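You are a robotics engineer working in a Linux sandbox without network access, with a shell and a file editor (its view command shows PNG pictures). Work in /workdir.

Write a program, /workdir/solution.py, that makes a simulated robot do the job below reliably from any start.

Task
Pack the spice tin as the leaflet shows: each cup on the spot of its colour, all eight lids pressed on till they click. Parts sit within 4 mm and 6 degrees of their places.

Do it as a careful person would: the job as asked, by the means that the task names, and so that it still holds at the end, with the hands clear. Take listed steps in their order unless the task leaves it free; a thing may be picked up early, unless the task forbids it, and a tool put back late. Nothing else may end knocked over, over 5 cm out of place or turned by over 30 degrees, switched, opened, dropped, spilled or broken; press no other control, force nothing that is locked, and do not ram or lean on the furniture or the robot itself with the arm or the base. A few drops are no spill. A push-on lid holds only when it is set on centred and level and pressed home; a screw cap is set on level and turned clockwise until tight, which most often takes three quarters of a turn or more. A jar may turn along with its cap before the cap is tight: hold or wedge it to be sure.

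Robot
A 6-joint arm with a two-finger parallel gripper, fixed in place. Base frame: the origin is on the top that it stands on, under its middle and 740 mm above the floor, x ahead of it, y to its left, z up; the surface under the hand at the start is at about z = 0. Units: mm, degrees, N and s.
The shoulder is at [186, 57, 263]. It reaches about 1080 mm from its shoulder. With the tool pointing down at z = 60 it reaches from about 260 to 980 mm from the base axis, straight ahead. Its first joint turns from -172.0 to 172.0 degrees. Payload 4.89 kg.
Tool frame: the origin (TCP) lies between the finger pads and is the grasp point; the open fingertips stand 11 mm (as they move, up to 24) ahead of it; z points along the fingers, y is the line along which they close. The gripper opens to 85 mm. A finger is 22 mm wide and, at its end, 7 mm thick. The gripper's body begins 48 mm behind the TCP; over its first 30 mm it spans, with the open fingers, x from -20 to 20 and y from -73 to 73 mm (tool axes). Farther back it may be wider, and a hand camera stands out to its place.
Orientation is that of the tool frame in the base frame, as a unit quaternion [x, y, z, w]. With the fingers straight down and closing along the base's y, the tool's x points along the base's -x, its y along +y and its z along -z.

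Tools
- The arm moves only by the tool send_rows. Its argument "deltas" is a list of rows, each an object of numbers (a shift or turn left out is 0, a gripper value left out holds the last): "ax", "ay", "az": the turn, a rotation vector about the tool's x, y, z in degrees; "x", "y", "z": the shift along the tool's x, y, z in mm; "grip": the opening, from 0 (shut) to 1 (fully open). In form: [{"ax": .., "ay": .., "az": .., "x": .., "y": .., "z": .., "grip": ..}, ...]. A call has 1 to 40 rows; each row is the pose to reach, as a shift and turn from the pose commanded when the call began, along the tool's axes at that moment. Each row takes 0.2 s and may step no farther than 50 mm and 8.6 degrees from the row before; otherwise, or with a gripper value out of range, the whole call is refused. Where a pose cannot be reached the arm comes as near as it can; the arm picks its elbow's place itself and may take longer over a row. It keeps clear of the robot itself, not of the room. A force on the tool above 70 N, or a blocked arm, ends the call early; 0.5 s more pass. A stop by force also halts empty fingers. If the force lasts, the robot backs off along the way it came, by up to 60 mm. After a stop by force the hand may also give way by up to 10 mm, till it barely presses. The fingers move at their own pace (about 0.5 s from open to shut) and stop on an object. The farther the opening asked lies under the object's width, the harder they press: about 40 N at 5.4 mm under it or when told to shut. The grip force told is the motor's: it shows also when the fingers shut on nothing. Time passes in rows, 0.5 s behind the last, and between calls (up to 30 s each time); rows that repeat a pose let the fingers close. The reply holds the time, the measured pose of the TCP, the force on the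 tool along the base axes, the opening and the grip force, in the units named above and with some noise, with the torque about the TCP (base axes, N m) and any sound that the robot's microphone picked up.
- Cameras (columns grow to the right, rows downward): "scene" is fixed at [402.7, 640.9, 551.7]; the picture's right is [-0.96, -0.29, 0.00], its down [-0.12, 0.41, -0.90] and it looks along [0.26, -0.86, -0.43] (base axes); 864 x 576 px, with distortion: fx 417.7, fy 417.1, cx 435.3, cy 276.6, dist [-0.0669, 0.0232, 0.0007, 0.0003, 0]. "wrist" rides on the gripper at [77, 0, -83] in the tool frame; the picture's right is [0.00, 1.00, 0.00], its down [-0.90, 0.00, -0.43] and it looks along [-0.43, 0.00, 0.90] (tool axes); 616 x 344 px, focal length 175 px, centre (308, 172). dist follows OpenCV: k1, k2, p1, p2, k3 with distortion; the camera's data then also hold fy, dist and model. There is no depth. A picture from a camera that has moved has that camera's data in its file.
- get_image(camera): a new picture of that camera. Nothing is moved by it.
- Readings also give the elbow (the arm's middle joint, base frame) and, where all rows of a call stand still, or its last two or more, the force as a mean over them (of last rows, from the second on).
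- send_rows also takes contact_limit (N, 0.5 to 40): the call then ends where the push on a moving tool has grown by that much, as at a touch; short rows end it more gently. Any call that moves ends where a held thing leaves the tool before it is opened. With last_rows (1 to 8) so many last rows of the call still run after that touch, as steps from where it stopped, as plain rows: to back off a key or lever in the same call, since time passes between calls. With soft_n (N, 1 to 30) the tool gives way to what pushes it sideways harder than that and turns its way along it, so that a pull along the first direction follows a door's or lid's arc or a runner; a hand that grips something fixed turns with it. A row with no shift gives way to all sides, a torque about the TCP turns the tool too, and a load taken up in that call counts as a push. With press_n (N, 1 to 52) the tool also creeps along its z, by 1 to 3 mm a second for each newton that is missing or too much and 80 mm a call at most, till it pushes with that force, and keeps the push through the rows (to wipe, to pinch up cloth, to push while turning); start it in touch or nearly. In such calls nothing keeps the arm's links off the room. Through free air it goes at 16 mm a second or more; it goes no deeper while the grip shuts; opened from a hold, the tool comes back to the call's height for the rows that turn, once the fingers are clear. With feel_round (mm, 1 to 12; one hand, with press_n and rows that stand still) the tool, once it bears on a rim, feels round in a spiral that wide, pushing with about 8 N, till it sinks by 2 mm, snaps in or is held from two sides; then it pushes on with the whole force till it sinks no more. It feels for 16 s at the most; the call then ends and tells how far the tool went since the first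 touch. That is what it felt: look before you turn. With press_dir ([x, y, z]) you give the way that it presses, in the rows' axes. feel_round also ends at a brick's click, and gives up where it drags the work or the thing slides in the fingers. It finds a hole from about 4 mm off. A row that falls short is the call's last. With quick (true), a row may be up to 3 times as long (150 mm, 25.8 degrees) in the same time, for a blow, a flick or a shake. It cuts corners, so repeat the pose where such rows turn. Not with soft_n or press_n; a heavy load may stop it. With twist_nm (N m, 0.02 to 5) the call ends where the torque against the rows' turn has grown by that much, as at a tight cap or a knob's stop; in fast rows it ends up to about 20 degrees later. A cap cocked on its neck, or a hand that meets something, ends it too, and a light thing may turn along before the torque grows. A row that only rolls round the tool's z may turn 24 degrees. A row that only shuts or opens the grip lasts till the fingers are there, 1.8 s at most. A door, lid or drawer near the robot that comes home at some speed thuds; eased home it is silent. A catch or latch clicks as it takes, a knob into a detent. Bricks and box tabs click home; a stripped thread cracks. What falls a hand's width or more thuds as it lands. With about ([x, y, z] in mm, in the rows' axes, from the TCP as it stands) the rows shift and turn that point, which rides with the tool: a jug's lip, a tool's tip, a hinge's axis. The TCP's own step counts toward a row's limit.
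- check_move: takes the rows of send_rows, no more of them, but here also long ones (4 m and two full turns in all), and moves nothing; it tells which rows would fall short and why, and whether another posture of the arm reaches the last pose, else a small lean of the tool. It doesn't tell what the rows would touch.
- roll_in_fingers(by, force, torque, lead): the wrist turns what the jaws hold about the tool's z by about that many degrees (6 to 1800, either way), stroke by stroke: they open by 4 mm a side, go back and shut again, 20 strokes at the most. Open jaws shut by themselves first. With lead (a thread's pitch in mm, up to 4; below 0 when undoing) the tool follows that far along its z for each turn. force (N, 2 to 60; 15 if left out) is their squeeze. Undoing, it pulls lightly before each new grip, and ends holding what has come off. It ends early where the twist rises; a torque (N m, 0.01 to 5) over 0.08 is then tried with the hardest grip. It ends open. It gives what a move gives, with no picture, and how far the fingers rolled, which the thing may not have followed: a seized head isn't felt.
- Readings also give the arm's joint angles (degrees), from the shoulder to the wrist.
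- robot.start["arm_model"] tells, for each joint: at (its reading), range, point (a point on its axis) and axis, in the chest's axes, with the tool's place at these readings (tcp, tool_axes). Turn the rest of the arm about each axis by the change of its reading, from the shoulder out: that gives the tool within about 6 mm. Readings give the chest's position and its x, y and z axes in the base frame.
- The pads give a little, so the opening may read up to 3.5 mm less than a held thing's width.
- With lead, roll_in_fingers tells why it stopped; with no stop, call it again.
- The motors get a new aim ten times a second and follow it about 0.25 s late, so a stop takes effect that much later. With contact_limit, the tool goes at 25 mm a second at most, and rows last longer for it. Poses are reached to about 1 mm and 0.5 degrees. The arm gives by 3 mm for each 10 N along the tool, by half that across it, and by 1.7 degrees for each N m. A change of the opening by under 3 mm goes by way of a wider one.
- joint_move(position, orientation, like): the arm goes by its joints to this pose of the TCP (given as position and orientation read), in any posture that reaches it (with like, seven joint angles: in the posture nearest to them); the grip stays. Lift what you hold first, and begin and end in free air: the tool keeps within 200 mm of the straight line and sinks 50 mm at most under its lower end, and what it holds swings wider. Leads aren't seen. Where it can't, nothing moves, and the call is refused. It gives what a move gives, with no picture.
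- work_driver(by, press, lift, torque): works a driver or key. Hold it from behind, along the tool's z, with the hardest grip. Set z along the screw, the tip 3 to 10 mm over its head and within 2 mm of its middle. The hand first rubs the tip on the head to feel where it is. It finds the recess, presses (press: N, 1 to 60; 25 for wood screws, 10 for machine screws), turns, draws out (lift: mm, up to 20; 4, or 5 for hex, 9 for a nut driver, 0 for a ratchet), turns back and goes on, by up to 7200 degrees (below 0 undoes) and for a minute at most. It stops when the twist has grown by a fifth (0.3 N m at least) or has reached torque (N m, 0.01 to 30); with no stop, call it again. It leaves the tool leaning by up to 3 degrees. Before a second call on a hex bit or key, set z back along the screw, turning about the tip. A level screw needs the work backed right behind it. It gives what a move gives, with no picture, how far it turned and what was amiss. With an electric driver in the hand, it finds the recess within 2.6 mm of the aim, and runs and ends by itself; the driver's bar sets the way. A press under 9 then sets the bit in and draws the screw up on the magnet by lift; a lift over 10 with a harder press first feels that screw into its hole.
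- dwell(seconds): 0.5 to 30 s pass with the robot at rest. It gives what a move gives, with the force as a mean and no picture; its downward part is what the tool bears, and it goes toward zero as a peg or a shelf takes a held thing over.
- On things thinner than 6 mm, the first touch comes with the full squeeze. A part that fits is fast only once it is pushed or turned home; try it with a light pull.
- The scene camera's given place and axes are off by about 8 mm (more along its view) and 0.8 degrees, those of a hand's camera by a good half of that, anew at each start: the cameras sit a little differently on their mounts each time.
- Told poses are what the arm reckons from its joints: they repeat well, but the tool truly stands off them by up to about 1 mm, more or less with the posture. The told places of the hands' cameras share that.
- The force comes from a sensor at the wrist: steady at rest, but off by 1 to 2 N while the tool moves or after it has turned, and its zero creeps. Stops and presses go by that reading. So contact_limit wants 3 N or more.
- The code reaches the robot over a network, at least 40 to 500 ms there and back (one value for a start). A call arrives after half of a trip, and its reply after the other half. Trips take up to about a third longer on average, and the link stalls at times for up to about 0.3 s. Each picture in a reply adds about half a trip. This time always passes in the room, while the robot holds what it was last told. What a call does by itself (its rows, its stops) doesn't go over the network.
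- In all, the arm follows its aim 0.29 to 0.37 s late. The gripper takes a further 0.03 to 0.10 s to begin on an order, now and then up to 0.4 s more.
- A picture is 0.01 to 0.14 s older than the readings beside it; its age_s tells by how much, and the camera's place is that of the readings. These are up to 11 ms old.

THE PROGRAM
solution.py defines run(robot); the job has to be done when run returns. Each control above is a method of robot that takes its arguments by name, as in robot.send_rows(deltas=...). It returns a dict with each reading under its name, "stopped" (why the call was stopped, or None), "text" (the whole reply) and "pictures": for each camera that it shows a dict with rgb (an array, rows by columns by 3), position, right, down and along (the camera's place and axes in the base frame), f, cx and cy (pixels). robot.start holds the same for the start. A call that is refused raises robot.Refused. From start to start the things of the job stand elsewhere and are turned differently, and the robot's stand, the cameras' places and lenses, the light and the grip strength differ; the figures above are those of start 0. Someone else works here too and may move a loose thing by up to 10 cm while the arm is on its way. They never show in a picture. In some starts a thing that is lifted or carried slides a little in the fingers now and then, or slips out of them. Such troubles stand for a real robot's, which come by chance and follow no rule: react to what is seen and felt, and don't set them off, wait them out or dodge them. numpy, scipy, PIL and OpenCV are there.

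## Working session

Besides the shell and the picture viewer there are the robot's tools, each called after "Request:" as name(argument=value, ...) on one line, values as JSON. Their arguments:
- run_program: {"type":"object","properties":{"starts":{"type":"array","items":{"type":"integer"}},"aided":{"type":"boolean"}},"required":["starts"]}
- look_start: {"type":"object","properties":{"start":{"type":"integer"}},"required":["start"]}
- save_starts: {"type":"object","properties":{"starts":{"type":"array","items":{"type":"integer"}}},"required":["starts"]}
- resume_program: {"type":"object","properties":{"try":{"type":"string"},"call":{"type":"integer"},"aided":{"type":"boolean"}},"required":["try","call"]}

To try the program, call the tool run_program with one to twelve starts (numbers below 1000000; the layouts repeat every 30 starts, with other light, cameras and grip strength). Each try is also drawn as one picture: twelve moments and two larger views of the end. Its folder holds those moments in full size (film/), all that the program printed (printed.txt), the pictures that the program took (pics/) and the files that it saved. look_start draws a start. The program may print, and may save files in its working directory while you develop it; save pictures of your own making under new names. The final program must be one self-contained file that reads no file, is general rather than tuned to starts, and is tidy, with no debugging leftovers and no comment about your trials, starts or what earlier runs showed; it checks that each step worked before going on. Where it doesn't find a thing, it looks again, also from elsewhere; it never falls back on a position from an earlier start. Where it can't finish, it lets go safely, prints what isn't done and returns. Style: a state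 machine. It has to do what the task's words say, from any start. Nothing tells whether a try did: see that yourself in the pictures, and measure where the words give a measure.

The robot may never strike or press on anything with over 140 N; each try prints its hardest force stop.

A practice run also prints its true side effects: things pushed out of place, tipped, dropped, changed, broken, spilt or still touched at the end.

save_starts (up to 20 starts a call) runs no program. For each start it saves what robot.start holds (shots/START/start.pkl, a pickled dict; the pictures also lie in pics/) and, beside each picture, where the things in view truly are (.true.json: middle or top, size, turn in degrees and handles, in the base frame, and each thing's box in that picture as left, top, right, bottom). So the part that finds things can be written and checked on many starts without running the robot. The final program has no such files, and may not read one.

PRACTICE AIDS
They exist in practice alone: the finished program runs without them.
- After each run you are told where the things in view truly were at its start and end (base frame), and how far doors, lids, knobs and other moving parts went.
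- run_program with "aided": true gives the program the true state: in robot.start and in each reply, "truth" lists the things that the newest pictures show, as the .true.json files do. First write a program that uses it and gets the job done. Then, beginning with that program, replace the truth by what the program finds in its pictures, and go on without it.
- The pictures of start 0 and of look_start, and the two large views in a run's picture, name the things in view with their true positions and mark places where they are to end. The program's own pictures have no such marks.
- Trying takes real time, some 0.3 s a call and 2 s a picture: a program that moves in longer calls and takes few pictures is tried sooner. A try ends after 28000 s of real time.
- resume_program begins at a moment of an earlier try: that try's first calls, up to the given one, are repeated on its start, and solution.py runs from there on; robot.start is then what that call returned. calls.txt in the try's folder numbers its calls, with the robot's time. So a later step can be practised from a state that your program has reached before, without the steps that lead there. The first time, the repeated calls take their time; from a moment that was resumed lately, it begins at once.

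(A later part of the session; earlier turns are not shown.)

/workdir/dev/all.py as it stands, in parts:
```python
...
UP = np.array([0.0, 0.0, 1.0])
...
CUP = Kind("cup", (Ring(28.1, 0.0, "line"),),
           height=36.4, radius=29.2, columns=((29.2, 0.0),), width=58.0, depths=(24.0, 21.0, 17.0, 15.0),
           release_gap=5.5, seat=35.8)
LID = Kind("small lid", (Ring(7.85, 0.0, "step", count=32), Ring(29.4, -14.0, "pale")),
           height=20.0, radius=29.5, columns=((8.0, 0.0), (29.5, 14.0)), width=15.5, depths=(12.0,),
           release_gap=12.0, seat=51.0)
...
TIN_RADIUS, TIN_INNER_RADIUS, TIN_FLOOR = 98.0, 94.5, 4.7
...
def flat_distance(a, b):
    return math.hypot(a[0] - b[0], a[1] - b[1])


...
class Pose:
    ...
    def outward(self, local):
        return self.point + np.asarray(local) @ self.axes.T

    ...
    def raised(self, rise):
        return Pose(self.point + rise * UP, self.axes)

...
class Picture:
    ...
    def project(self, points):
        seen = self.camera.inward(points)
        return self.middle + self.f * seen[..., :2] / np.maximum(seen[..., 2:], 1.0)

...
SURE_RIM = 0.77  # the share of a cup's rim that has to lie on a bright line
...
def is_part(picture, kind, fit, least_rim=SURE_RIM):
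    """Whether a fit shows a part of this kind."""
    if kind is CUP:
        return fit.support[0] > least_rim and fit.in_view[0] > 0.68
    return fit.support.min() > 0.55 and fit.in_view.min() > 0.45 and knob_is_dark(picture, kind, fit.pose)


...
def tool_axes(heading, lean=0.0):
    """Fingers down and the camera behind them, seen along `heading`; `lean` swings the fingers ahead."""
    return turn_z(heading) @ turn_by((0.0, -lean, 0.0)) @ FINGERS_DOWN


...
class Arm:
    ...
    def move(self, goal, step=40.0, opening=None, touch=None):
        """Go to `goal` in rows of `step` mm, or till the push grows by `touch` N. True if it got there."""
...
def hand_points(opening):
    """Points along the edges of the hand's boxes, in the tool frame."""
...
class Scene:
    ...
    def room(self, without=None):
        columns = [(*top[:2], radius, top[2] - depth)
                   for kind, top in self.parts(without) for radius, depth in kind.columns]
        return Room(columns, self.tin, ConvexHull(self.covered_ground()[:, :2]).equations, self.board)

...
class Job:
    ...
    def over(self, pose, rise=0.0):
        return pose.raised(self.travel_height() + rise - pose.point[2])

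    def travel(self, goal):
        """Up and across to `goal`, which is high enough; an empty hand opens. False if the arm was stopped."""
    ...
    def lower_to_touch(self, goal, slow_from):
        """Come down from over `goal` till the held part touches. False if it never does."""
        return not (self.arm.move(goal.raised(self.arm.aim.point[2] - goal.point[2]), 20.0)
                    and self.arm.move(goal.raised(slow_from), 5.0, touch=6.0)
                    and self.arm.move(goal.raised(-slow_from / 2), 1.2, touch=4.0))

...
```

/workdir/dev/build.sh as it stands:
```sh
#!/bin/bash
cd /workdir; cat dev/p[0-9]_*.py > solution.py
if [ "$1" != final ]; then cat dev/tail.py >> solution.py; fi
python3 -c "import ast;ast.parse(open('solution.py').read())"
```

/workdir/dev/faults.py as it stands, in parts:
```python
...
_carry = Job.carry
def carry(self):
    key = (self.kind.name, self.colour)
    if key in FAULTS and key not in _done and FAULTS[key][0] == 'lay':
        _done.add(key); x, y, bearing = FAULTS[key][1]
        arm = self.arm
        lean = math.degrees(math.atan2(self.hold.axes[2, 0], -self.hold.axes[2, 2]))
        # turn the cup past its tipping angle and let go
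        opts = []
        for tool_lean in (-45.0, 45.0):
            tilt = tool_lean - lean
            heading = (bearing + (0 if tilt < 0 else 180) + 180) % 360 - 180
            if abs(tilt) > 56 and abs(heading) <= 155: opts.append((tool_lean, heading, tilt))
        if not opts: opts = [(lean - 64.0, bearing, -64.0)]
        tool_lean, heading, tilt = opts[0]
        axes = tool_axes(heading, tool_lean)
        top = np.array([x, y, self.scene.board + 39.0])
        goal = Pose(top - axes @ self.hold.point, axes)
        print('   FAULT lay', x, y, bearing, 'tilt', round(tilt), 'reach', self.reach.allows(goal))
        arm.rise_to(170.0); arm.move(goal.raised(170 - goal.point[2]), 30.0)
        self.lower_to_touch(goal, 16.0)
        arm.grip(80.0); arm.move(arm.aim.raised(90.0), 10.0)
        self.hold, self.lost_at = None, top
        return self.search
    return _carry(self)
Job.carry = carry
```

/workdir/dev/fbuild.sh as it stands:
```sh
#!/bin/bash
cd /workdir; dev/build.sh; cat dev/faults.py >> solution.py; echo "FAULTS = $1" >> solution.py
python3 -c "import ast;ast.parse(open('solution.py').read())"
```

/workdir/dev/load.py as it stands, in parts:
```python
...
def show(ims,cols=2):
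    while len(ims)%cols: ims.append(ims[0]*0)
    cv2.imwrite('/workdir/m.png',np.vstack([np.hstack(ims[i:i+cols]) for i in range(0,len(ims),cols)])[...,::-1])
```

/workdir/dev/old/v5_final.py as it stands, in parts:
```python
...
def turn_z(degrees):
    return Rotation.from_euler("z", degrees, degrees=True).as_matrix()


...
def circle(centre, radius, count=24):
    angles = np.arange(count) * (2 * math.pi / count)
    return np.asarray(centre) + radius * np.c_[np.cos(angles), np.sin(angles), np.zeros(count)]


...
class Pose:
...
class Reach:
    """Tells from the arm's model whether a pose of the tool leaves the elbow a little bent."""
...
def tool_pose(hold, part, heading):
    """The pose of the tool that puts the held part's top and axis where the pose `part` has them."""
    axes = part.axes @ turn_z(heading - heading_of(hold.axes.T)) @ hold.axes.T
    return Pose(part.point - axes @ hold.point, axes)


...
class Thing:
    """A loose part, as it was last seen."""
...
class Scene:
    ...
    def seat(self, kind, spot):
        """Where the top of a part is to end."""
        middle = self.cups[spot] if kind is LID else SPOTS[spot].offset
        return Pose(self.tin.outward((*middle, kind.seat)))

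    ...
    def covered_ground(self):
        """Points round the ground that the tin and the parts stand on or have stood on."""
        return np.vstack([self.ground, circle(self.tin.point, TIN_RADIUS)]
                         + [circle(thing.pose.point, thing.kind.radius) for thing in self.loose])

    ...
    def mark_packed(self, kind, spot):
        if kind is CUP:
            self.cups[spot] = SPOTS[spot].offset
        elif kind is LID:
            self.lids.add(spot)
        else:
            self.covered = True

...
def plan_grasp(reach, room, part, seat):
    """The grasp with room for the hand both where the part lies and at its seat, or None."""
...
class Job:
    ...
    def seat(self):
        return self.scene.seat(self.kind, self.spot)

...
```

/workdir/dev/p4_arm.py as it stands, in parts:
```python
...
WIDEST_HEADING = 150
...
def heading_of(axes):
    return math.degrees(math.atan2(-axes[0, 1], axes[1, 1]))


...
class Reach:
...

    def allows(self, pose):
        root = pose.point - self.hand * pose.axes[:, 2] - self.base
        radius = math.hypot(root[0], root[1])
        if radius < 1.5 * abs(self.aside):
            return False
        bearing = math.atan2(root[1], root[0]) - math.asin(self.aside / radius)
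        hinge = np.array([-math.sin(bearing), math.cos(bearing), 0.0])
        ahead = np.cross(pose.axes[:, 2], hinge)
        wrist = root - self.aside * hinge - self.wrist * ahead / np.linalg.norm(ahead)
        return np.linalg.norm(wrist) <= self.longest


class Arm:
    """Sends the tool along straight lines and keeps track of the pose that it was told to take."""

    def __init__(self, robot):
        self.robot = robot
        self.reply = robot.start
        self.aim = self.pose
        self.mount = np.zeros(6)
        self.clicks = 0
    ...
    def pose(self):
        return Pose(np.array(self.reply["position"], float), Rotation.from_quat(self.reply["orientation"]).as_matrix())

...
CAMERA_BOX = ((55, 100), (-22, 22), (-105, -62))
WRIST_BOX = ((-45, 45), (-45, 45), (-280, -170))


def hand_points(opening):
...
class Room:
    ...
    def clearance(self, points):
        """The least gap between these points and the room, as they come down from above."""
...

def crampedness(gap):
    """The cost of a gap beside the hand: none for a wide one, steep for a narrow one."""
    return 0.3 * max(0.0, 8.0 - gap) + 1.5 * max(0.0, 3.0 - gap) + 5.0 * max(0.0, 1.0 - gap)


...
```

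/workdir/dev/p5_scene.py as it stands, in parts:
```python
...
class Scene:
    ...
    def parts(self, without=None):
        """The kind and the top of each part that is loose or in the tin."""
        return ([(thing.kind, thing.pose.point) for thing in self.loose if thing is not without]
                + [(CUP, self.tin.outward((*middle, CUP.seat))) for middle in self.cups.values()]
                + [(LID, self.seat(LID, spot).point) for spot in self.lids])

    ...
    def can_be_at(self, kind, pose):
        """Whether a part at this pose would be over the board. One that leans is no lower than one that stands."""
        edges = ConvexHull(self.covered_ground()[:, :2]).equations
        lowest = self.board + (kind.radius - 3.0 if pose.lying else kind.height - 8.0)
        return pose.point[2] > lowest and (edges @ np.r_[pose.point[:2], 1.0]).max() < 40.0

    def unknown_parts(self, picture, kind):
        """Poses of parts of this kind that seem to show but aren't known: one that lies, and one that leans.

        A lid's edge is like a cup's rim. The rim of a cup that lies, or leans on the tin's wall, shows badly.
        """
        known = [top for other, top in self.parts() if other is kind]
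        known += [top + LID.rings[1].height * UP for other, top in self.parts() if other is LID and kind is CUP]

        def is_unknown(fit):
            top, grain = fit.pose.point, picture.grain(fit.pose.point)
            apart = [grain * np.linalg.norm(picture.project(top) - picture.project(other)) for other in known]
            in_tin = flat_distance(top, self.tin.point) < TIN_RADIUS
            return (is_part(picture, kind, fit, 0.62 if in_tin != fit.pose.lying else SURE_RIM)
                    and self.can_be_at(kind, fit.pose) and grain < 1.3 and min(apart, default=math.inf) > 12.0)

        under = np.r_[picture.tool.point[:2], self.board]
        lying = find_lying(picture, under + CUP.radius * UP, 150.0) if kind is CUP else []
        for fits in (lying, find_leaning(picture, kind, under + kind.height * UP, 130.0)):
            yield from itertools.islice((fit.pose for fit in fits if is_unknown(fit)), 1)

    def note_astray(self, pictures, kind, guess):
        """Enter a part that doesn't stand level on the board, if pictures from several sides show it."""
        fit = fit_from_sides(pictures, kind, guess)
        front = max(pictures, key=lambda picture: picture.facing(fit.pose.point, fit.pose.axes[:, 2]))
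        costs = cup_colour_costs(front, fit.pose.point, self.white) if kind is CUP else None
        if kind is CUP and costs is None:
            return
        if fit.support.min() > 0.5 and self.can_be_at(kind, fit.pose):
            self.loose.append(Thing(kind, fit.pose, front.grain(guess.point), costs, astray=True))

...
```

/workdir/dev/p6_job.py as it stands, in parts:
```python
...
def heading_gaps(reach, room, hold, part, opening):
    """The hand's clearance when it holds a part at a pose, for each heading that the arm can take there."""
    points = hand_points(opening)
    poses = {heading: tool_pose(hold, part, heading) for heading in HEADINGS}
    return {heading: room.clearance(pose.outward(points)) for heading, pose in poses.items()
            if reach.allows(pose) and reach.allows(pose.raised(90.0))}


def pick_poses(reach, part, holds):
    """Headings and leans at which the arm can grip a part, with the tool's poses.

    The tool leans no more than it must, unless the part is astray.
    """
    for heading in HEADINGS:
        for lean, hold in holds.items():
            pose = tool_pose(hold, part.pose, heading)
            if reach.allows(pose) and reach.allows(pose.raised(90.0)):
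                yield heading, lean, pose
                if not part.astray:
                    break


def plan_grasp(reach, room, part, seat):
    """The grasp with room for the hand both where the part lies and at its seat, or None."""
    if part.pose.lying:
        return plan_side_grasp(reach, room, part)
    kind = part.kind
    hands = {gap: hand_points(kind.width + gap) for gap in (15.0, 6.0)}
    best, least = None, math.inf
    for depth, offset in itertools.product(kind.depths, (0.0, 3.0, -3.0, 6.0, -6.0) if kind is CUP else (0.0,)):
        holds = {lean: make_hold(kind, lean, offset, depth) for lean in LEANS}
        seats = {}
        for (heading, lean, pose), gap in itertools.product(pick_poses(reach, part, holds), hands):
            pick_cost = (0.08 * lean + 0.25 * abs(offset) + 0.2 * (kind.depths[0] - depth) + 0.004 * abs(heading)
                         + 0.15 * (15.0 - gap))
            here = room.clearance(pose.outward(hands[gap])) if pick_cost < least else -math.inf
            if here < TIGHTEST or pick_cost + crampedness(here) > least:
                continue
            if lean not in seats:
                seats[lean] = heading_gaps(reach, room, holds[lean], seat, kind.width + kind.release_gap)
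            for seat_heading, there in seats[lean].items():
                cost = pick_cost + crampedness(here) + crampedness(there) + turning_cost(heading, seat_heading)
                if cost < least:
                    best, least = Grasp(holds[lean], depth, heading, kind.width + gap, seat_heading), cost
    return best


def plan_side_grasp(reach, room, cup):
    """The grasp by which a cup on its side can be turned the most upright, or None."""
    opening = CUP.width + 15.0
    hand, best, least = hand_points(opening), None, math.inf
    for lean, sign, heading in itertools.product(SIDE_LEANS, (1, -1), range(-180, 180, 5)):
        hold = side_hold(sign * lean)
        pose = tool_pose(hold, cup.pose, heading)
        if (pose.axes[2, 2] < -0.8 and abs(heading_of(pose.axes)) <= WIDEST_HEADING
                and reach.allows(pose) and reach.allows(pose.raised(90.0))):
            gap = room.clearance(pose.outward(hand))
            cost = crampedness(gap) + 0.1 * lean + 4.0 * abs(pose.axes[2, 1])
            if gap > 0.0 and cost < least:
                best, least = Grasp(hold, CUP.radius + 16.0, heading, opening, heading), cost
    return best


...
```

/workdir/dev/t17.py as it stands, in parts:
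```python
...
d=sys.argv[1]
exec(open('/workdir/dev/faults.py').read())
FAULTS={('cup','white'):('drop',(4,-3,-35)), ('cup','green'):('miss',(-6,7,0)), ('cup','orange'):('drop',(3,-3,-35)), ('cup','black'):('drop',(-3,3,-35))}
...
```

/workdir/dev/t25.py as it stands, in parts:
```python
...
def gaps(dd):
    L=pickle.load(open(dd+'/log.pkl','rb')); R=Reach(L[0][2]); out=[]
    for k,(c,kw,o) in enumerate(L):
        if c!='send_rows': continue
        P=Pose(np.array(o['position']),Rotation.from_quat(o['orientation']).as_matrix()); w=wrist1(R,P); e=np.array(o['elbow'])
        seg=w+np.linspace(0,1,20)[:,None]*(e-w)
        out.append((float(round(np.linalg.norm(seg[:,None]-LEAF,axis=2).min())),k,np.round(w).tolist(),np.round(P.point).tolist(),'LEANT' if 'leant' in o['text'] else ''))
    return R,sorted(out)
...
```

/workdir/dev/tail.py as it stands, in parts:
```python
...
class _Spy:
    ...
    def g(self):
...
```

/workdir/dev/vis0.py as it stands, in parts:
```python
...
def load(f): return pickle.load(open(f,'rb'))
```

```bash
cd /workdir; cat dev/load.py; ls runs | tail -30; cat > dev/t27.py <<'EOF'
exec(open('/workdir/dev/t25.py').read().split("if __name__")[0])
import glob
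# the model's clearance of the forearm's end against the measured gap to the leaflet
def ground(L):
    return None
for dd in sorted(glob.glob('runs/0*/log.pkl'))[-12:]:
    dd=dd[:-8]; R,g=gaps(dd); print(dd, g[0])
EOF
python3 dev/t27.py
```

```text
import pickle,glob,sys,time,os
_src=''.join(open(f).read() for f in sorted(glob.glob('/workdir/dev/p[0-9]_*.py')))
exec(compile(_src,'/workdir/dev/all.py','exec'))
open('/workdir/dev/all.py','w').write(_src)
np.set_printoptions(precision=2,suppress=True,linewidth=170)
def ld(f,mount=np.zeros(6)):
    o=pickle.load(open(f,'rb')); s=o['state']
    p=Picture(o['pictures']['wrist'],mount,Pose(np.array(s['position']),Rotation.from_quat(s['orientation']).as_matrix()),s['gripper_width'])
    T=o.get('truth'); p.truth=T['things'] if isinstance(T,dict) else T
    return p
def draw(p,items=(),sc=2,mask=True):
    im=cv2.resize(p.rgb.clip(0,255).astype(np.uint8),None,fx=sc,fy=sc,interpolation=cv2.INTER_CUBIC)
    if mask:
        m=cv2.resize(p.clear,None,fx=sc,fy=sc,interpolation=cv2.INTER_NEAREST)
        cv2.drawContours(im,cv2.findContours(m,cv2.RETR_LIST,cv2.CHAIN_APPROX_NONE)[0],-1,(255,0,255),1)
    for rings,pose in items:
        for u in p.project(pose.outward(ring_points(rings)[0])):
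            cv2.circle(im,tuple(np.rint((u+.5)*sc-.5).astype(int).clip(-9999,9999).tolist()),1,(0,255,0),-1)
    return im
def show(ims,cols=2):
    while len(ims)%cols: ims.append(ims[0]*0)
    cv2.imwrite('/workdir/m.png',np.vstack([np.hstack(ims[i:i+cols]) for i in range(0,len(ims),cols)])[...,::-1])
019_start169
019_start173
019_start179
020_start117
020_start20
020_start24
021_start117
021_start20
021_start24
022_start117
022_start20
022_start24
023_start20
023_start22
024_start213
025_start11080
025_start1231
025_start12311
025_start13542
025_start2462
025_start300
025_start3694
025_start4925
025_start6156
025_start7387
025_start8618
025_start9849
026_start3694
027_start22
027_start3694
[[ 920.45 -302.7   279.88]
 [ 524.2  -290.3   276.52]] [[ 964.67 -222.31    0.  ]
 [ 536.82 -200.14    0.  ]]
runs/020_start24 (91.0, 25, [841.0, -195.0, 243.0], [1040.0, -96.0, 42.0], '')
runs/021_start117 (85.0, 25, [832.0, -199.0, 239.0], [1045.0, -100.0, 51.0], '')
runs/021_start20 (94.0, 25, [832.0, -189.0, 237.0], [1045.0, -88.0, 50.0], '')
runs/021_start24 (90.0, 25, [841.0, -195.0, 244.0], [1040.0, -96.0, 43.0], '')
runs/022_start117 (85.0, 25, [832.0, -199.0, 239.0], [1045.0, -100.0, 51.0], '')
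runs/022_start20 (94.0, 25, [832.0, -189.0, 237.0], [1045.0, -89.0, 50.0], '')
runs/022_start24 (90.0, 25, [840.0, -196.0, 243.0], [1040.0, -96.0, 43.0], '')
runs/023_start20 (94.0, 25, [832.0, -189.0, 238.0], [1045.0, -89.0, 50.0], '')
runs/023_start22 (77.0, 25, [838.0, -209.0, 244.0], [1039.0, -112.0, 44.0], '')
runs/026_start3694 (85.0, 25, [830.0, -198.0, 237.0], [1044.0, -100.0, 50.0], '')
runs/027_start22 (78.0, 24, [838.0, -208.0, 243.0], [1039.0, -111.0, 43.0], '')
runs/027_start3694 (4.0, 143, [682.0, -287.0, 174.0], [984.0, -92.0, 144.0], '')
```

```bash
cd /workdir; cat dev/replay.py; python3 - <<'EOF'
import re
p='dev/p4_arm.py'; s=open(p).read()
old=s[s.index("    def allows(self, pose):"):s.index("class Arm:")]
new='''    def forearm_end(self, pose):
        """Where the forearm ends when the tool has this pose."""
        root = pose.point - self.hand * pose.axes[:, 2] - self.base
        bearing = math.atan2(root[1], root[0]) - math.asin(np.clip(self.aside / math.hypot(*root[:2]), -1.0, 1.0))
        hinge = np.array([-math.sin(bearing), math.cos(bearing), 0.0])
        ahead = np.cross(pose.axes[:, 2], hinge)
        return self.base + root - self.aside * hinge - self.wrist * ahead / np.linalg.norm(ahead)

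    def allows(self, pose):
        return (flat_distance(pose.outward((0.0, 0.0, -self.hand)), self.base) >= 1.5 * abs(self.aside)
                and np.linalg.norm(self.forearm_end(pose) - self.base) <= self.longest)

    def allows_visit(self, pose):
        """Whether the tool can come down to a pose from above."""
        return self.allows(pose) and self.allows(pose.raised(90.0))


'''
s=s.replace(old,new)
s=s.replace('''WRIST_BOX = ((-45, 45), (-45, 45), (-280, -170))
''','''WRIST_BOX = ((-45, 45), (-45, 45), (-280, -170))
FOREARM_RADIUS = 45.0
''')
s=s.replace('''def crampedness(gap):''','''def arm_gap(reach, room, pose, hand):
    """The clearance of the hand (points in the tool frame) and of the forearm's end, at a pose of the tool."""
    return min(room.clearance(pose.outward(hand)), room.clearance(reach.forearm_end(pose)[None]) - FOREARM_RADIUS)


def crampedness(gap):''')
open(p,'w').write(s)
p='dev/p6_job.py'; s=open(p).read()
s=s.replace('''    return {heading: room.clearance(pose.outward(points)) for heading, pose in poses.items()
            if reach.allows(pose) and reach.allows(pose.raised(90.0))}
''','''    return {heading: arm_gap(reach, room, pose, points) for heading, pose in poses.items() if reach.allows_visit(pose)}
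''')
s=s.replace('''            if reach.allows(pose) and reach.allows(pose.raised(90.0)):
                yield''','''            if reach.allows_visit(pose):
                yield''')
s=s.replace("here = room.clearance(pose.outward(hands[gap])) if","here = arm_gap(reach, room, pose, hands[gap]) if")
s=s.replace('''        if (pose.axes[2, 2] < -0.8 and abs(heading_of(pose.axes)) <= WIDEST_HEADING
                and reach.allows(pose) and reach.allows(pose.raised(90.0))):
            gap = room.clearance(pose.outward(hand))
''','''        if pose.axes[2, 2] < -0.8 and abs(heading_of(pose.axes)) <= WIDEST_HEADING and reach.allows_visit(pose):
            gap = arm_gap(reach, room, pose, hand)
''')
open(p,'w').write(s)
EOF
grep -n "reach.allows(pose.raised" dev/p*.py; awk 'length>120{print FILENAME": "FNR}' dev/p*.py; grep -n "survey" runs/027_start22/trace.txt runs/026_start3694/trace.txt runs/023_start22/trace.txt | head
```

```text
exec(open('/workdir/dev/load.py').read())
class Out(Exception): pass
class Fake:
    class Refused(Exception): pass
    def __init__(s,d):
        s.L=pickle.load(open(d+'/log.pkl','rb')); s.start=s.L[0][2]; s.n=0; s.truth=None
    def nxt(s,k):
        s.n+=1
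        if s.n>=len(s.L) or s.L[s.n][0]!=k: raise Out(f'out of step at {s.n}')
        return s.L[s.n][2]
    def send_rows(s,**kw): return s.nxt('send_rows')
    def get_image(s,**kw):
        o=s.nxt('get_image'); t=o.get('truth'); s.truth=t['things'] if isinstance(t,dict) else t
        return o
runs/027_start22/trace.txt:2:  2 calibrate_camera>survey mount [0.47, -5.04, -7.17, 0.09, -0.02, 0.22] tin [701.7 -31.   17.3] {'white': 0, 'black': 1, 'blue': 2, 'orange': 3, 'yellow': 4, 'red': 5, 'green': 6}
runs/027_start22/trace.txt:3: 15 survey>choose_step orange(863,-103) green(953,-107) blue(958,-18) yellow(868,-13) s(797,130) s(710,136) s(619,139) black(1047,-22) red(1052,68) white(1043,-112) s(890,129) s(980,124) l(452,-20) s(530,144) s(440,148)
runs/026_start3694/trace.txt:2:  3 calibrate_camera>survey mount [-2.19, 6.1, -3.19, 0.53, -0.16, -0.04] tin [700.1 -35.4  17.5] {'white': 0, 'black': 1, 'blue': 2, 'orange': 3, 'yellow': 4, 'red': 5, 'green': 6}
runs/026_start3694/trace.txt:3: 16 survey>choose_step orange(865,-100) green(955,-100) blue(955,-10) yellow(865,-10) s(610,131) s(789,131) s(700,132) red(1045,79) black(1045,-11) white(1045,-101) s(881,132) s(970,132) l(450,-36) s(431,132) s(520,132)
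runs/023_start22/trace.txt:2:  2 calibrate_camera>survey mount [0.37, -4.94, -7.26, 0.11, 0.02, 0.11] tin [701.7 -31.   17.4] {'white': 0, 'black': 1, 'blue': 2, 'orange': 3, 'yellow': 4, 'red': 5, 'green': 6}
runs/023_start22/trace.txt:3: 15 survey>choose_step orange(863,-103) green(953,-107) blue(958,-18) yellow(868,-13) s(797,131) s(619,139) s(710,136) black(1047,-22) red(1051,68) white(1043,-112) s(889,129) s(979,124) l(452,-20) s(529,144) s(440,148)
```

```bash
cd /workdir; ls shots | wc -l; ls shots | head -80 | tr '\n' ' '; ls shots/100 shots/100/pics; python3 - <<'EOF'
import json,glob
f=sorted(glob.glob('/workdir/shots/100/**/*scene*.true.json',recursive=True))[0]
j=json.load(open(f)); T=j['things'] if isinstance(j,dict) else j
for t in T: print({k:v for k,v in t.items() if k not in ('box',)})
EOF
```

```text
109
0 1 10 100 101 102 103 104 105 106 107 108 109 11 110 111 112 113 114 115 116 117 118 119 12 120 121 122 124 125 126 127 128 129 13 130 131 132 133 134 135 136 137 138 139 14 140 141 142 143 144 145 146 147 148 149 15 150 151 152 154 155 156 157 158 159 16 160 161 162 163 164 165 166 167 168 169 17 170 171 shots/100:
pics
start.pkl

shots/100/pics:
000_scene.json
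000_scene.png
000_scene.true.json
000_wrist.json
000_wrist.png
000_wrist.true.json
{'name': 'spice tin', 'centre': [703.0, -28.0, 42.0], 'size': [196.0, 196.0, 60.0], 'yaw': 178.0, 'tilt': 0, 'foot_top_z': [12.0, 72.0]}
{'name': 'white spice cup', 'centre': [1046.0, -105.0, 30.0], 'size': [58.0, 58.0, 36.0], 'yaw': 178.0, 'tilt': 0, 'foot_top_z': [12.0, 48.0]}
{'name': 'yellow spice cup', 'centre': [869.0, -8.0, 30.0], 'size': [58.0, 58.0, 36.0], 'yaw': 178.0, 'tilt': 0, 'foot_top_z': [12.0, 48.0]}
{'name': 'red spice cup', 'centre': [1052.0, 75.0, 30.0], 'size': [58.0, 58.0, 36.0], 'yaw': 178.0, 'tilt': 0, 'foot_top_z': [12.0, 48.0]}
{'name': 'green spice cup', 'centre': [956.0, -101.0, 30.0], 'size': [58.0, 58.0, 36.0], 'yaw': 178.0, 'tilt': 0, 'foot_top_z': [12.0, 48.0]}
{'name': 'black spice cup', 'centre': [1049.0, -15.0, 30.0], 'size': [58.0, 58.0, 36.0], 'yaw': 178.0, 'tilt': 0, 'foot_top_z': [12.0, 48.0]}
{'name': 'blue spice cup', 'centre': [959.0, -11.0, 30.0], 'size': [58.0, 58.0, 36.0], 'yaw': 178.0, 'tilt': 0, 'foot_top_z': [12.0, 48.0]}
{'name': 'orange spice cup', 'centre': [866.0, -98.0, 30.0], 'size': [58.0, 58.0, 36.0], 'yaw': 178.0, 'tilt': 0, 'foot_top_z': [12.0, 48.0]}
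{'name': 'small clear lid', 'centre': [979.0, 131.0, 22.0], 'size': [59.0, 59.0, 20.0], 'yaw': 178.0, 'tilt': 0, 'foot_top_z': [12.0, 32.0]}
{'name': 'small clear lid', 'centre': [889.0, 134.0, 22.0], 'size': [59.0, 59.0, 20.0], 'yaw': 178.0, 'tilt': 0, 'foot_top_z': [12.0, 32.0]}
{'name': 'small clear lid', 'centre': [799.0, 137.0, 22.0], 'size': [59.0, 59.0, 20.0], 'yaw': 178.0, 'tilt': 0, 'foot_top_z': [12.0, 32.0]}
{'name': 'small clear lid', 'centre': [709.0, 140.0, 22.0], 'size': [59.0, 59.0, 20.0], 'yaw': 178.0, 'tilt': 0, 'foot_top_z': [12.0, 32.0]}
{'name': 'small clear lid', 'centre': [619.0, 143.0, 22.0], 'size': [59.0, 59.0, 20.0], 'yaw': 178.0, 'tilt': 0, 'foot_top_z': [12.0, 32.0]}
{'name': 'small clear lid', 'centre': [529.0, 146.0, 22.0], 'size': [59.0, 59.0, 20.0], 'yaw': 178.0, 'tilt': 0, 'foot_top_z': [12.0, 32.0]}
{'name': 'small clear lid', 'centre': [439.0, 149.0, 22.0], 'size': [59.0, 59.0, 20.0], 'yaw': 178.0, 'tilt': 0, 'foot_top_z': [12.0, 32.0]}
{'name': 'large window lid', 'centre': [454.0, -19.0, 31.0], 'size': [204.0, 204.0, 37.0], 'yaw': 178.0, 'tilt': 0, 'foot_top_z': [12.0, 49.0]}
```

```bash
cd /workdir; cat > dev/t28.py <<'EOF'
import pickle,glob,json,sys,types
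import numpy as np
def mod(src):
    m=types.ModuleType('m'); sys.modules['m']=m; exec(compile(src,'x','exec'),m.__dict__); return m
new=mod(''.join(open(f).read() for f in sorted(glob.glob('/workdir/dev/p[0-9]_*.py'))))
old=mod(open('/workdir/dev/old/v5_final.py').read())
def plans(m,start,T):
    R=m.Reach(start); sc=object.__new__(m.Scene)
    tin=[t for t in T if t['name']=='spice tin'][0]
    sc.board=tin['foot_top_z'][0]; sc.tin=m.Pose(np.r_[tin['centre'][:2],sc.board+4.7],m.turn_z(tin['yaw']+180+30*int(sys.argv[3])))
    sc.cups={}; sc.lids=set(); sc.covered=False; sc.loose=[]; names={}
    for t in T:
        k=m.CUP if 'cup' in t['name'] else m.LID if 'small' in t['name'] else m.COVER if 'large' in t['name'] else None
        if k: th=m.Thing(k,m.Pose(np.r_[t['centre'][:2],sc.board+k.height])); sc.loose.append(th); names[t['name'].split()[0]]=th
    sc.ground=m.circle(sc.tin.point,m.TIN_RADIUS); sc.ground=sc.covered_ground()
    spot={'white': 0, 'black': 1, 'blue': 2, 'orange': 3, 'yellow': 4, 'red': 5, 'green': 6}
    out=[]
    for kind,col in [(k,c) for k in (m.CUP,m.LID) for c in m.LEAFLET_ORDER]+[(m.COVER,'white')]:
        part=names[col] if kind is m.CUP else min((t for t in sc.loose if t.kind is kind),key=lambda t:m.flat_distance(t.pose.point,sc.tin.point))
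        g=m.plan_grasp(R,sc.room(part),part,sc.seat(kind,spot[col]))
        fg=None
        if m is new and g:
            P=m.tool_pose(g.hold,part.pose,g.heading); fg=round(sc.room(part).clearance(R.forearm_end(P)[None])-m.FOREARM_RADIUS)
        out.append(((kind.name,col),None if g is None else (g.heading,g.seat_heading,g.depth,g.opening,np.round(g.hold.point,1).tolist()),fg))
        sc.loose.remove(part); sc.mark_packed(kind,spot[col])
    return out
for n in range(int(sys.argv[1]),int(sys.argv[2])):
    try: start=pickle.load(open(f'/workdir/shots/{n}/start.pkl','rb'))
    except FileNotFoundError: continue
    j=json.load(open(f'/workdir/shots/{n}/pics/000_scene.true.json')); T=j['things'] if isinstance(j,dict) else j
    if len([t for t in T if 'lid' in t['name'] or 'cup' in t['name']])<15: print(n,'incomplete'); continue
    a,b=plans(old,start,T),plans(new,start,T)
    print(n,'least forearm gap',min(x[2] for x in b),[(x[0],x[1],y[1]) for x,y in zip(a,b) if x[1]!=y[1]],flush=True)
EOF
(python3 dev/t28.py 100 115 0 > /tmp/a.txt 2>&1 &  python3 dev/t28.py 115 131 0 > /tmp/b.txt 2>&1; wait); cat /tmp/a.txt /tmp/b.txt
```

```text
100 least forearm gap 10 []
101 least forearm gap 14 []
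102 incomplete
103 least forearm gap 17 []
104 least forearm gap 17 []
105 least forearm gap 17 []
106 least forearm gap 17 []
107 least forearm gap 17 []
108 least forearm gap 17 []
109 least forearm gap 17 []
110 least forearm gap 22 []
111 least forearm gap 21 []
112 least forearm gap 11 []
113 least forearm gap 19 []
114 least forearm gap 21 []
115 least forearm gap 14 []
116 least forearm gap 19 []
117 least forearm gap 19 []
118 least forearm gap 14 []
119 least forearm gap 17 []
120 least forearm gap 17 []
121 least forearm gap 14 []
122 least forearm gap 17 []
124 least forearm gap 17 []
125 least forearm gap 16 []
126 least forearm gap 12 []
127 least forearm gap 19 []
128 least forearm gap 23 []
129 least forearm gap 18 []
130 least forearm gap 10 []
```

```bash
cd /workdir; grep -n "FOREARM_RADIUS\|allows_visit" dev/p*.py | head; cat dev/t26.py; python3 dev/t24.py; cat runs/027_start22/trace.txt | cut -c1-230 | sed -n 1,80p
```

```text
dev/p4_arm.py:59:    def allows_visit(self, pose):
dev/p4_arm.py:134:FOREARM_RADIUS = 45.0
dev/p4_arm.py:171:    return min(room.clearance(pose.outward(hand)), room.clearance(reach.forearm_end(pose)[None]) - FOREARM_RADIUS)
dev/p6_job.py:26:    return {heading: arm_gap(reach, room, pose, points) for heading, pose in poses.items() if reach.allows_visit(pose)}
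dev/p6_job.py:37:            if reach.allows_visit(pose):
dev/p6_job.py:75:        if pose.axes[2, 2] < -0.8 and abs(heading_of(pose.axes)) <= WIDEST_HEADING and reach.allows_visit(pose):
exec(open('/workdir/dev/load.py').read())
import re
d=sys.argv[1]; ns=range(int(sys.argv[2]),int(sys.argv[3])); at=np.array([float(sys.argv[4]),float(sys.argv[5]),41.])
L=pickle.load(open(d+'/log.pkl','rb'))
mount=np.array(eval(re.search(r'mount (\[.*?\])',open(d+'/trace.txt').read()).group(1)))
ims=[]
for n in ns:
    if L[n][0]!='get_image': continue
    o=L[n][2]; s=next(L[k][2] for k in range(n,0,-1) if L[k][0]=='send_rows')
    p=Picture(o['pictures']['wrist'],mount,Pose(np.array(s['position']),Rotation.from_quat(s['orientation']).as_matrix()),s['gripper_width'])
    fits=[f for f in find_lying(p,np.r_[p.tool.point[:2],41.8],150.) if flat_distance(f.pose.point,at)<50][:1]
    print(n,p.tool.point,[(f.pose.point,f.pose.axes[:,2],f.support,round(p.facing(f.pose.point,f.pose.axes[:,2]),2),round(p.grain(f.pose.point),2)) for f in fits])
    im=draw(p,[(CUP.rings,f.pose) for f in fits],sc=3,mask=False); u=(p.project(at)*3).astype(int).clip((150,150),(1698,882))
    ims.append(im[u[1]-150:u[1]+150,u[0]-150:u[0]+150])
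show(ims,6)
hand 242.06952000000004 wrist 100.00449999999998 722
55 55.00000000000001 [-5.73  0.   -0.54]
-55 -55.00000000000001 [ 5.73  0.   -0.54]
100 100.0 [-6.89  0.    4.69]
(1011, 64) -150:l50/h-149/g4 -120:l50/h-119/g3 -90:l-65/h91/g6 -60:l-95/h121/g7 -30:l95/h-29/g10 0:l105/h-1/g1 30:l95/h29/g5 60:l105/h60/g9 90:l85/h89/g8 120:l50/h120/g12 150:l50/h150/g12 180:l-50/h-0/g7
(960, -85) -150:l65/h-149/g9 -120:l77/h-120/g15 -90:l77/h-90/g15 -60:l77/h-59/g11 -30:l85/h-30/g16 0:l85/h1/g1 30:none 60:l77/h59/g9 90:l50/h90/g12 120:l50/h120/g5 150:none 180:l-77/h-1/g1
(870, 60) -150:none -120:l50/h-119/g5 -90:l50/h-90/g10 -60:l60/h-61/g4 -30:none 0:none 30:l-65/h-150/g7 60:l50/h60/g12 90:l50/h90/g12 120:l50/h120/g12 150:l50/h149/g3 180:none
(1040, -90) -150:l65/h-149/g10 -120:l70/h-118/g3 -90:l85/h-87/g1 -60:l-105/h121/g6 -30:l105/h-29/g9 0:l105/h1/g1 30:l105/h28/g2 60:l95/h58/g3 90:l85/h87/g1 120:l50/h119/g7 150:l60/h148/g2 180:l-50/h-0/g3
  0 find_tin>calibrate_camera 
  2 calibrate_camera>survey mount [0.47, -5.04, -7.17, 0.09, -0.02, 0.22] tin [701.7 -31.   17.3] {'white': 0, 'black': 1, 'blue': 2, 'orange': 3, 'yellow': 4, 'red': 5, 'green': 6}
 15 survey>choose_step orange(863,-103) green(953,-107) blue(958,-18) yellow(868,-13) s(797,130) s(710,136) s(619,139) black(1047,-22) red(1052,68) white(1043,-112) s(890,129) s(980,124) l(452,-20) s(530,144) s(440,148)
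 19 choose_step>locate ======== white cup t=31.8
 19 locate>take at [1042.8 -111.2   49. ] tilt 0 true [1043. -111.   30.] head 0->0 lean 18 hold [-5.7  0.  -3.9] depth 24 open 73.0
 21 take>carry 
   FAULT lay 1020 -90 125 tilt -63 reach True
     [28] [1037.1 -110.1  169.8] w 58.1 lim None ['out of reach, approached as far as the arm can: row 1 (row 1: joint 3 at its end (1 is at the shoulder)']
     [29] [1035.6 -110.   169.6] w 58.1 lim None ['out of reach, approached as far as the arm can: row 1 (row 1: joint 3 at its end (1 is at the shoulder)']
     [30] [1035.6 -110.   169.5] w 79.4 lim None ['heard: thud']
     [31] [1034.1 -109.9  187.4] w 79.4 lim None ['out of reach, approached as far as the arm can: row 3 (row 3: joint 3 at its end (1 is at the shoulder)']
 31 search>locate cup [1097.7 -123.    41.3] mid [1115.2 -127.4   39.1] tilt 83 true [1086. -119.   39.] 85
 45 locate>locate 
 47 locate>locate 
 49 locate>locate 
 51 park>None 
Not finished: 3 tries to find room to grip the part were not enough (the white cup). Still to do: the white cup, the green cup, the red cup, the yellow cup, the orange cup, the blue cup, the black cup, the lid of the white cup, th
```

```bash
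cd /workdir; python3 - <<'EOF'
p='dev/p5_scene.py'; s=open(p).read()
old=s[s.index("    def unknown_parts(self"):s.index("        under = np.r_[picture.tool.point[:2], self.board]")]
new='''    def least_rim(self, pose):
        """The share of a cup's rim that has to show. It shows badly if the cup lies, or leans on the tin's wall."""
        if flat_distance(pose.point, self.tin.point) < TIN_RADIUS:
            return SURE_RIM if pose.lying else 0.62
        return 0.68 if pose.lying else SURE_RIM

    def unknown_parts(self, picture, kind):
        """Poses of parts of this kind that seem to show but aren't known: one that lies, and one that leans."""
        known = [top for other, top in self.parts() if other is kind]
        if kind is CUP:  # a lid's edge is like a cup's rim
            known += [top + LID.rings[1].height * UP for other, top in self.parts() if other is LID]

        def is_unknown(fit):
            top, grain = fit.pose.point, picture.grain(fit.pose.point)
            apart = [grain * np.linalg.norm(picture.project(top) - picture.project(other)) for other in known]
            return (is_part(picture, kind, fit, self.least_rim(fit.pose)) and self.can_be_at(kind, fit.pose)
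                    and grain < 1.3 and min(apart, default=math.inf) > 12.0)

'''
s=s.replace(old,new)
s=s.replace("if fit.support.min() > 0.5 and self.can_be_at(kind, fit.pose):","if fit.support.min() > (0.65 if guess.lying else 0.5) and self.can_be_at(kind, fit.pose):")
open(p,'w').write(s)

p='dev/faults.py'; s=open(p).read()
old=s[s.index("        # turn the cup past"):s.index("        self.lower_to_touch(goal, 16.0)")]
new='''        # turn the cup past its tipping angle and let go
        opts = []
        room, hand = self.scene.room(), hand_points(80.0)
        top = np.array([x, y, self.scene.board + 39.0])
        for tool_lean in (-55.0, -50.0, -45.0, -40.0, 45.0, 55.0, 60.0, 65.0):
            tilt = tool_lean - lean
            heading = (bearing + (0 if tilt < 0 else 180) + 180) % 360 - 180
            axes = tool_axes(heading, tool_lean); goal = Pose(top - axes @ self.hold.point, axes)
            gap = self.scene.room().clearance(self.reach.forearm_end(goal)[None]) - FOREARM_RADIUS
            if abs(tilt) > 54 and abs(heading) <= 155 and self.reach.allows_visit(goal) and gap > 0:
                opts.append((abs(tilt), tilt, goal))
        if not opts:
            print('   FAULT lay: no way', x, y, bearing, lean)
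            return _carry(self)
        _, tilt, goal = min(opts, key=lambda o: o[0])
        print('   FAULT lay', x, y, bearing, 'tilt', round(tilt))
        self.travel(self.over(goal))
'''
s=s.replace(old,new).replace("arm.move(arm.aim.raised(90.0), 10.0)","arm.move(arm.aim.raised(70.0), 10.0)")
open(p,'w').write(s)
EOF
awk 'length>120{print FILENAME": "FNR}' dev/p*.py; grep -n "FAULT\|stand_up\|search>" runs/027_start3694/trace.txt | cut -c1-220; grep -n "locate>take" runs/026_start3694/trace.txt | cut -c1-200 | head -8;  grep -n "locate>take" runs/023_start22/trace.txt | cut -c1-200 | head -8
```

```text
7:   FAULT lay 1020 -90 125 tilt -67 reach True
12: 32 search>locate 
31:   FAULT lay 1000 70 -150 tilt -63 reach True
36: 83 search>locate 
56:   FAULT lay 985 -90 -150 tilt -64 reach True
62:143 search>locate cup [969.6 -90.7  43.7] mid [985.8 -82.9  40.7] tilt 81 true [986. -82.  40.] 83
64:153 take>stand_up 
65:156 stand_up>set_aside 
68:163 search>locate 
79:   FAULT lay 920 10 90 tilt -64 reach True
84:196 search>locate cup [871.4  11.   43.5] mid [889.    7.1  40.6] tilt 81 true [889.   8.  40.] 83
86:205 take>stand_up 
87:208 stand_up>set_aside 
91:210 search>locate 
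102:   FAULT lay 870 0 60 tilt -67 reach False
107:242 search>locate 
5: 20 locate>take at [1045.  -100.1   49.2] tilt 0 true [1045. -100.   30.] head 0->0 lean 22 hold [0.  0.  1.1] depth 17 open 73.0
13: 38 locate>take at [ 955.  -100.3   49.2] tilt 0 true [ 955. -100.   30.] head -60->-60 lean 0 hold [-3.   0.  -4.5] depth 24 open 73.0
19: 48 locate>take at [976.7 -65.1  49.2] tilt 0 true [977. -65.  30.] head -60->-60 lean 8 hold [ 0.   0.  -4.8] depth 24 open 73.0
27: 66 locate>take at [1045.    79.9   49.2] tilt 0 true [1045.   80.   30.] head 0->-140 lean 18 hold [-5.7  0.  -0.7] depth 21 open 73.0
35: 84 locate>take at [865.3 -10.1  49.2] tilt 0 true [865. -10.  30.] head -10->-10 lean 0 hold [-3.   0.   2.5] depth 17 open 73.0
43:102 locate>take at [ 864.9 -100.1   49.2] tilt 0 true [ 865. -100.   30.] head -70->-70 lean 0 hold [-3.   0.   2.5] depth 17 open 73.0
51:120 locate>take at [955.  -10.2  49.2] tilt 0 true [955. -10.  30.] head 50->50 lean 0 hold [3.  0.  2.5] depth 17 open 73.0
59:138 locate>take at [1045.1  -10.1   49.2] tilt 0 true [1045.  -10.   30.] head 0->0 lean 22 hold [5.6 0.  1.1] depth 15 open 73.0
5: 19 locate>take at [1042.9 -111.3   49. ] tilt 0 true [1043. -111.   30.] head 0->0 lean 18 hold [-5.7  0.  -3.9] depth 24 open 73.0
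13: 37 locate>take at [ 953.1 -107.2   49. ] tilt 0 true [ 953. -107.   30.] head -60->-60 lean 0 hold [-6.   0.  -4.5] depth 24 open 73.0
17: 44 locate>take at [1047.8  -96.2   49. ] tilt 0 true [1048.  -95.   30.] head -40->-60 lean 26 hold [0.  0.  0.6] depth 17 open 73.0
27: 77 locate>take at [728.9 -84.3  56.7] tilt 11 true [727. -81.  38.] head -60->-60 lean 8 hold [0.  0.  4.3] depth 15 open 73.0
35: 94 locate>take at [1051.4   68.6   49. ] tilt 0 true [1051.   69.   30.] head -20->-140 lean 22 hold [-2.8  0.   4.4] depth 15 open 73.0
43:112 locate>take at [867.4 -13.5  49. ] tilt 0 true [867. -13.  30.] head -20->-20 lean 0 hold [3.  0.  2.5] depth 17 open 73.0
51:130 locate>take at [ 863.6 -103.4   49. ] tilt 0 true [ 863. -103.   30.] head -80->-80 lean 0 hold [3.  0.  2.5] depth 17 open 73.0
59:148 locate>take at [957.4 -17.7  49. ] tilt 0 true [957. -17.  30.] head 40->40 lean 0 hold [-3.   0.   2.5] depth 17 open 73.0
```

```bash
cd /workdir; sed -i 's/for tool_lean in (-55.0, -50.0, -45.0, -40.0, 45.0, 55.0, 60.0, 65.0):/for tool_lean in (-63.0, -55.0, -50.0, -45.0, -40.0, 45.0, 55.0, 63.0):/; s/abs(tilt) > 54/abs(tilt) > 59/' dev/faults.py; dev/fbuild.sh "{('cup','yellow'): ('lay',(900,62,140)), ('cup','blue'): ('lay',(930,-10,100)), ('cup','black'): ('lay',(930,0,40))}"; tail -3 solution.py
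```

```text
    return _carry(self)
Job.carry = carry
FAULTS = {('cup','yellow'): ('lay',(900,62,140)), ('cup','blue'): ('lay',(930,-10,100)), ('cup','black'): ('lay',(930,0,40))}
```

Request:
run_program(starts=[3694,22], aided=true)

```text
start 3694: the program ran to its end; ended at 573 s after 325 calls; force stops 1, the hardest at 428 N; side effects: none; picture: runs/028_start3694/film.png
truly, at the start (base frame, mm): spice tin middle [700.0, -35.0, 42.0], turned -180.0 degrees; white spice cup middle [1045.0, -100.0, 30.0], turned -180.0 degrees; yellow spice cup middle [865.0, -10.0, 30.0], turned -180.0 degrees; red spice cup middle [1045.0, 80.0, 30.0], turned -180.0 degrees; green spice cup middle [955.0, -100.0, 30.0], turned -180.0 degrees; black spice cup middle [1045.0, -10.0, 30.0], turned -180.0 degrees; blue spice cup middle [955.0, -10.0, 30.0], turned -180.0 degrees; orange spice cup middle [865.0, -100.0, 30.0], turned -180.0 degrees; small clear lid middle [970.0, 133.0, 22.0], turned -180.0 degrees; small clear lid middle [880.0, 133.0, 22.0], turned -180.0 degrees; small clear lid middle [790.0, 133.0, 22.0], turned -180.0 degrees; small clear lid middle [700.0, 133.0, 22.0], turned -180.0 degrees; small clear lid middle [610.0, 133.0, 22.0], turned -180.0 degrees; small clear lid middle [520.0, 133.0, 22.0], turned -180.0 degrees; small clear lid middle [430.0, 133.0, 22.0], turned -180.0 degrees; large window lid middle [450.0, -35.0, 31.0], turned 180.0 degrees
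truly, at the end (base frame, mm): spice tin middle [702.0, -84.0, 42.0], turned 178.0 degrees; white spice cup middle [702.0, -84.0, 34.0], turned 179.0 degrees; yellow spice cup middle [639.0, -81.0, 34.0], turned 179.0 degrees; red spice cup middle [668.0, -136.0, 34.0], turned 38.0 degrees; green spice cup middle [731.0, -138.0, 34.0], turned 177.0 degrees; black spice cup middle [764.0, -87.0, 34.0], turned -140.0 degrees; blue spice cup middle [735.0, -32.0, 34.0], turned -38.0 degrees; orange spice cup middle [672.0, -28.0, 34.0], turned 178.0 degrees; small clear lid middle [735.0, -32.0, 58.0], turned 179.0 degrees; small clear lid middle [639.0, -81.0, 58.0], turned -180.0 degrees; small clear lid middle [731.0, -138.0, 58.0], turned 175.0 degrees; small clear lid middle [702.0, -84.0, 58.0], turned 179.0 degrees; small clear lid middle [668.0, -136.0, 58.0], turned 178.0 degrees; small clear lid middle [672.0, -28.0, 58.0], turned 178.0 degrees; small clear lid middle [764.0, -87.0, 58.0], turned 178.0 degrees; large window lid middle [702.0, -84.0, 81.0], turned 178.0 degrees
The tin is packed: seven cups on their spots, and all eight lids clicked. cpu 83

start 22: the program ran to its end; ended at 298 s after 149 calls; force stops 1, the hardest at 458 N; side effects: wj spice board is still touched; picture: runs/028_start22/film.png
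truly, at the start (base frame, mm): spice tin middle [701.0, -30.0, 42.0], turned 177.0 degrees; white spice cup middle [1043.0, -111.0, 30.0], turned 177.0 degrees; yellow spice cup middle [867.0, -13.0, 30.0], turned 177.0 degrees; red spice cup middle [1051.0, 69.0, 30.0], turned 177.0 degrees; green spice cup middle [953.0, -107.0, 30.0], turned 177.0 degrees; blue spice cup middle [957.0, -17.0, 30.0], turned 177.0 degrees; orange spice cup middle [863.0, -103.0, 30.0], turned 177.0 degrees; small clear lid middle [978.0, 125.0, 22.0], turned 177.0 degrees; small clear lid middle [889.0, 129.0, 22.0], turned 177.0 degrees; small clear lid middle [799.0, 133.0, 22.0], turned 177.0 degrees; small clear lid middle [709.0, 137.0, 22.0], turned 177.0 degrees; small clear lid middle [619.0, 141.0, 22.0], turned 177.0 degrees; small clear lid middle [529.0, 145.0, 22.0], turned 177.0 degrees; small clear lid middle [439.0, 149.0, 22.0], turned 177.0 degrees; large window lid middle [452.0, -19.0, 31.0], turned 177.0 degrees
truly, at the end (base frame, mm): spice tin middle [693.0, -74.0, 42.0], turned 176.0 degrees; red spice cup middle [658.0, -125.0, 34.0], turned 56.0 degrees; green spice cup middle [720.0, -129.0, 34.0], turned 177.0 degrees; black spice cup middle [1047.0, -50.0, 30.0], turned 176.0 degrees; blue spice cup middle [955.0, -103.0, 30.0], turned -146.0 degrees; small clear lid middle [800.0, 107.0, 22.0], turned 177.0 degrees; small clear lid middle [710.0, 111.0, 22.0], turned 176.0 degrees; small clear lid middle [440.0, 123.0, 22.0], turned 178.0 degrees; large window lid middle [452.0, -43.0, 31.0], turned 177.0 degrees; large bamboo board middle [705.0, -14.0, 6.0], turned 177.0 degrees; egg pakoda middle [1171.0, -218.0, 25.0], turned 70.0 degrees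; egg pakoda middle [1171.0, -294.0, 25.0], turned -150.0 degrees; egg pakoda middle [1249.0, -218.0, 25.0], turned 0.0 degrees; platter middle [1210.0, -300.0, 6.0], turned -180.0 degrees; egg pakoda middle [1249.0, -294.0, 25.0], turned 140.0 degrees; red chutney pot middle [1171.0, -378.0, 26.0], turned -180.0 degrees
Not finished: 24 tries to reach the part were not enough (the blue cup). Still to do: the blue cup, the black cup, the lid of the white cup, the lid of the green cup, the lid of the red cup, the lid of the yellow cup, the lid of the orange cup, the lid of the blue cup, the lid of the black cup, the large lid. cpu 84
```

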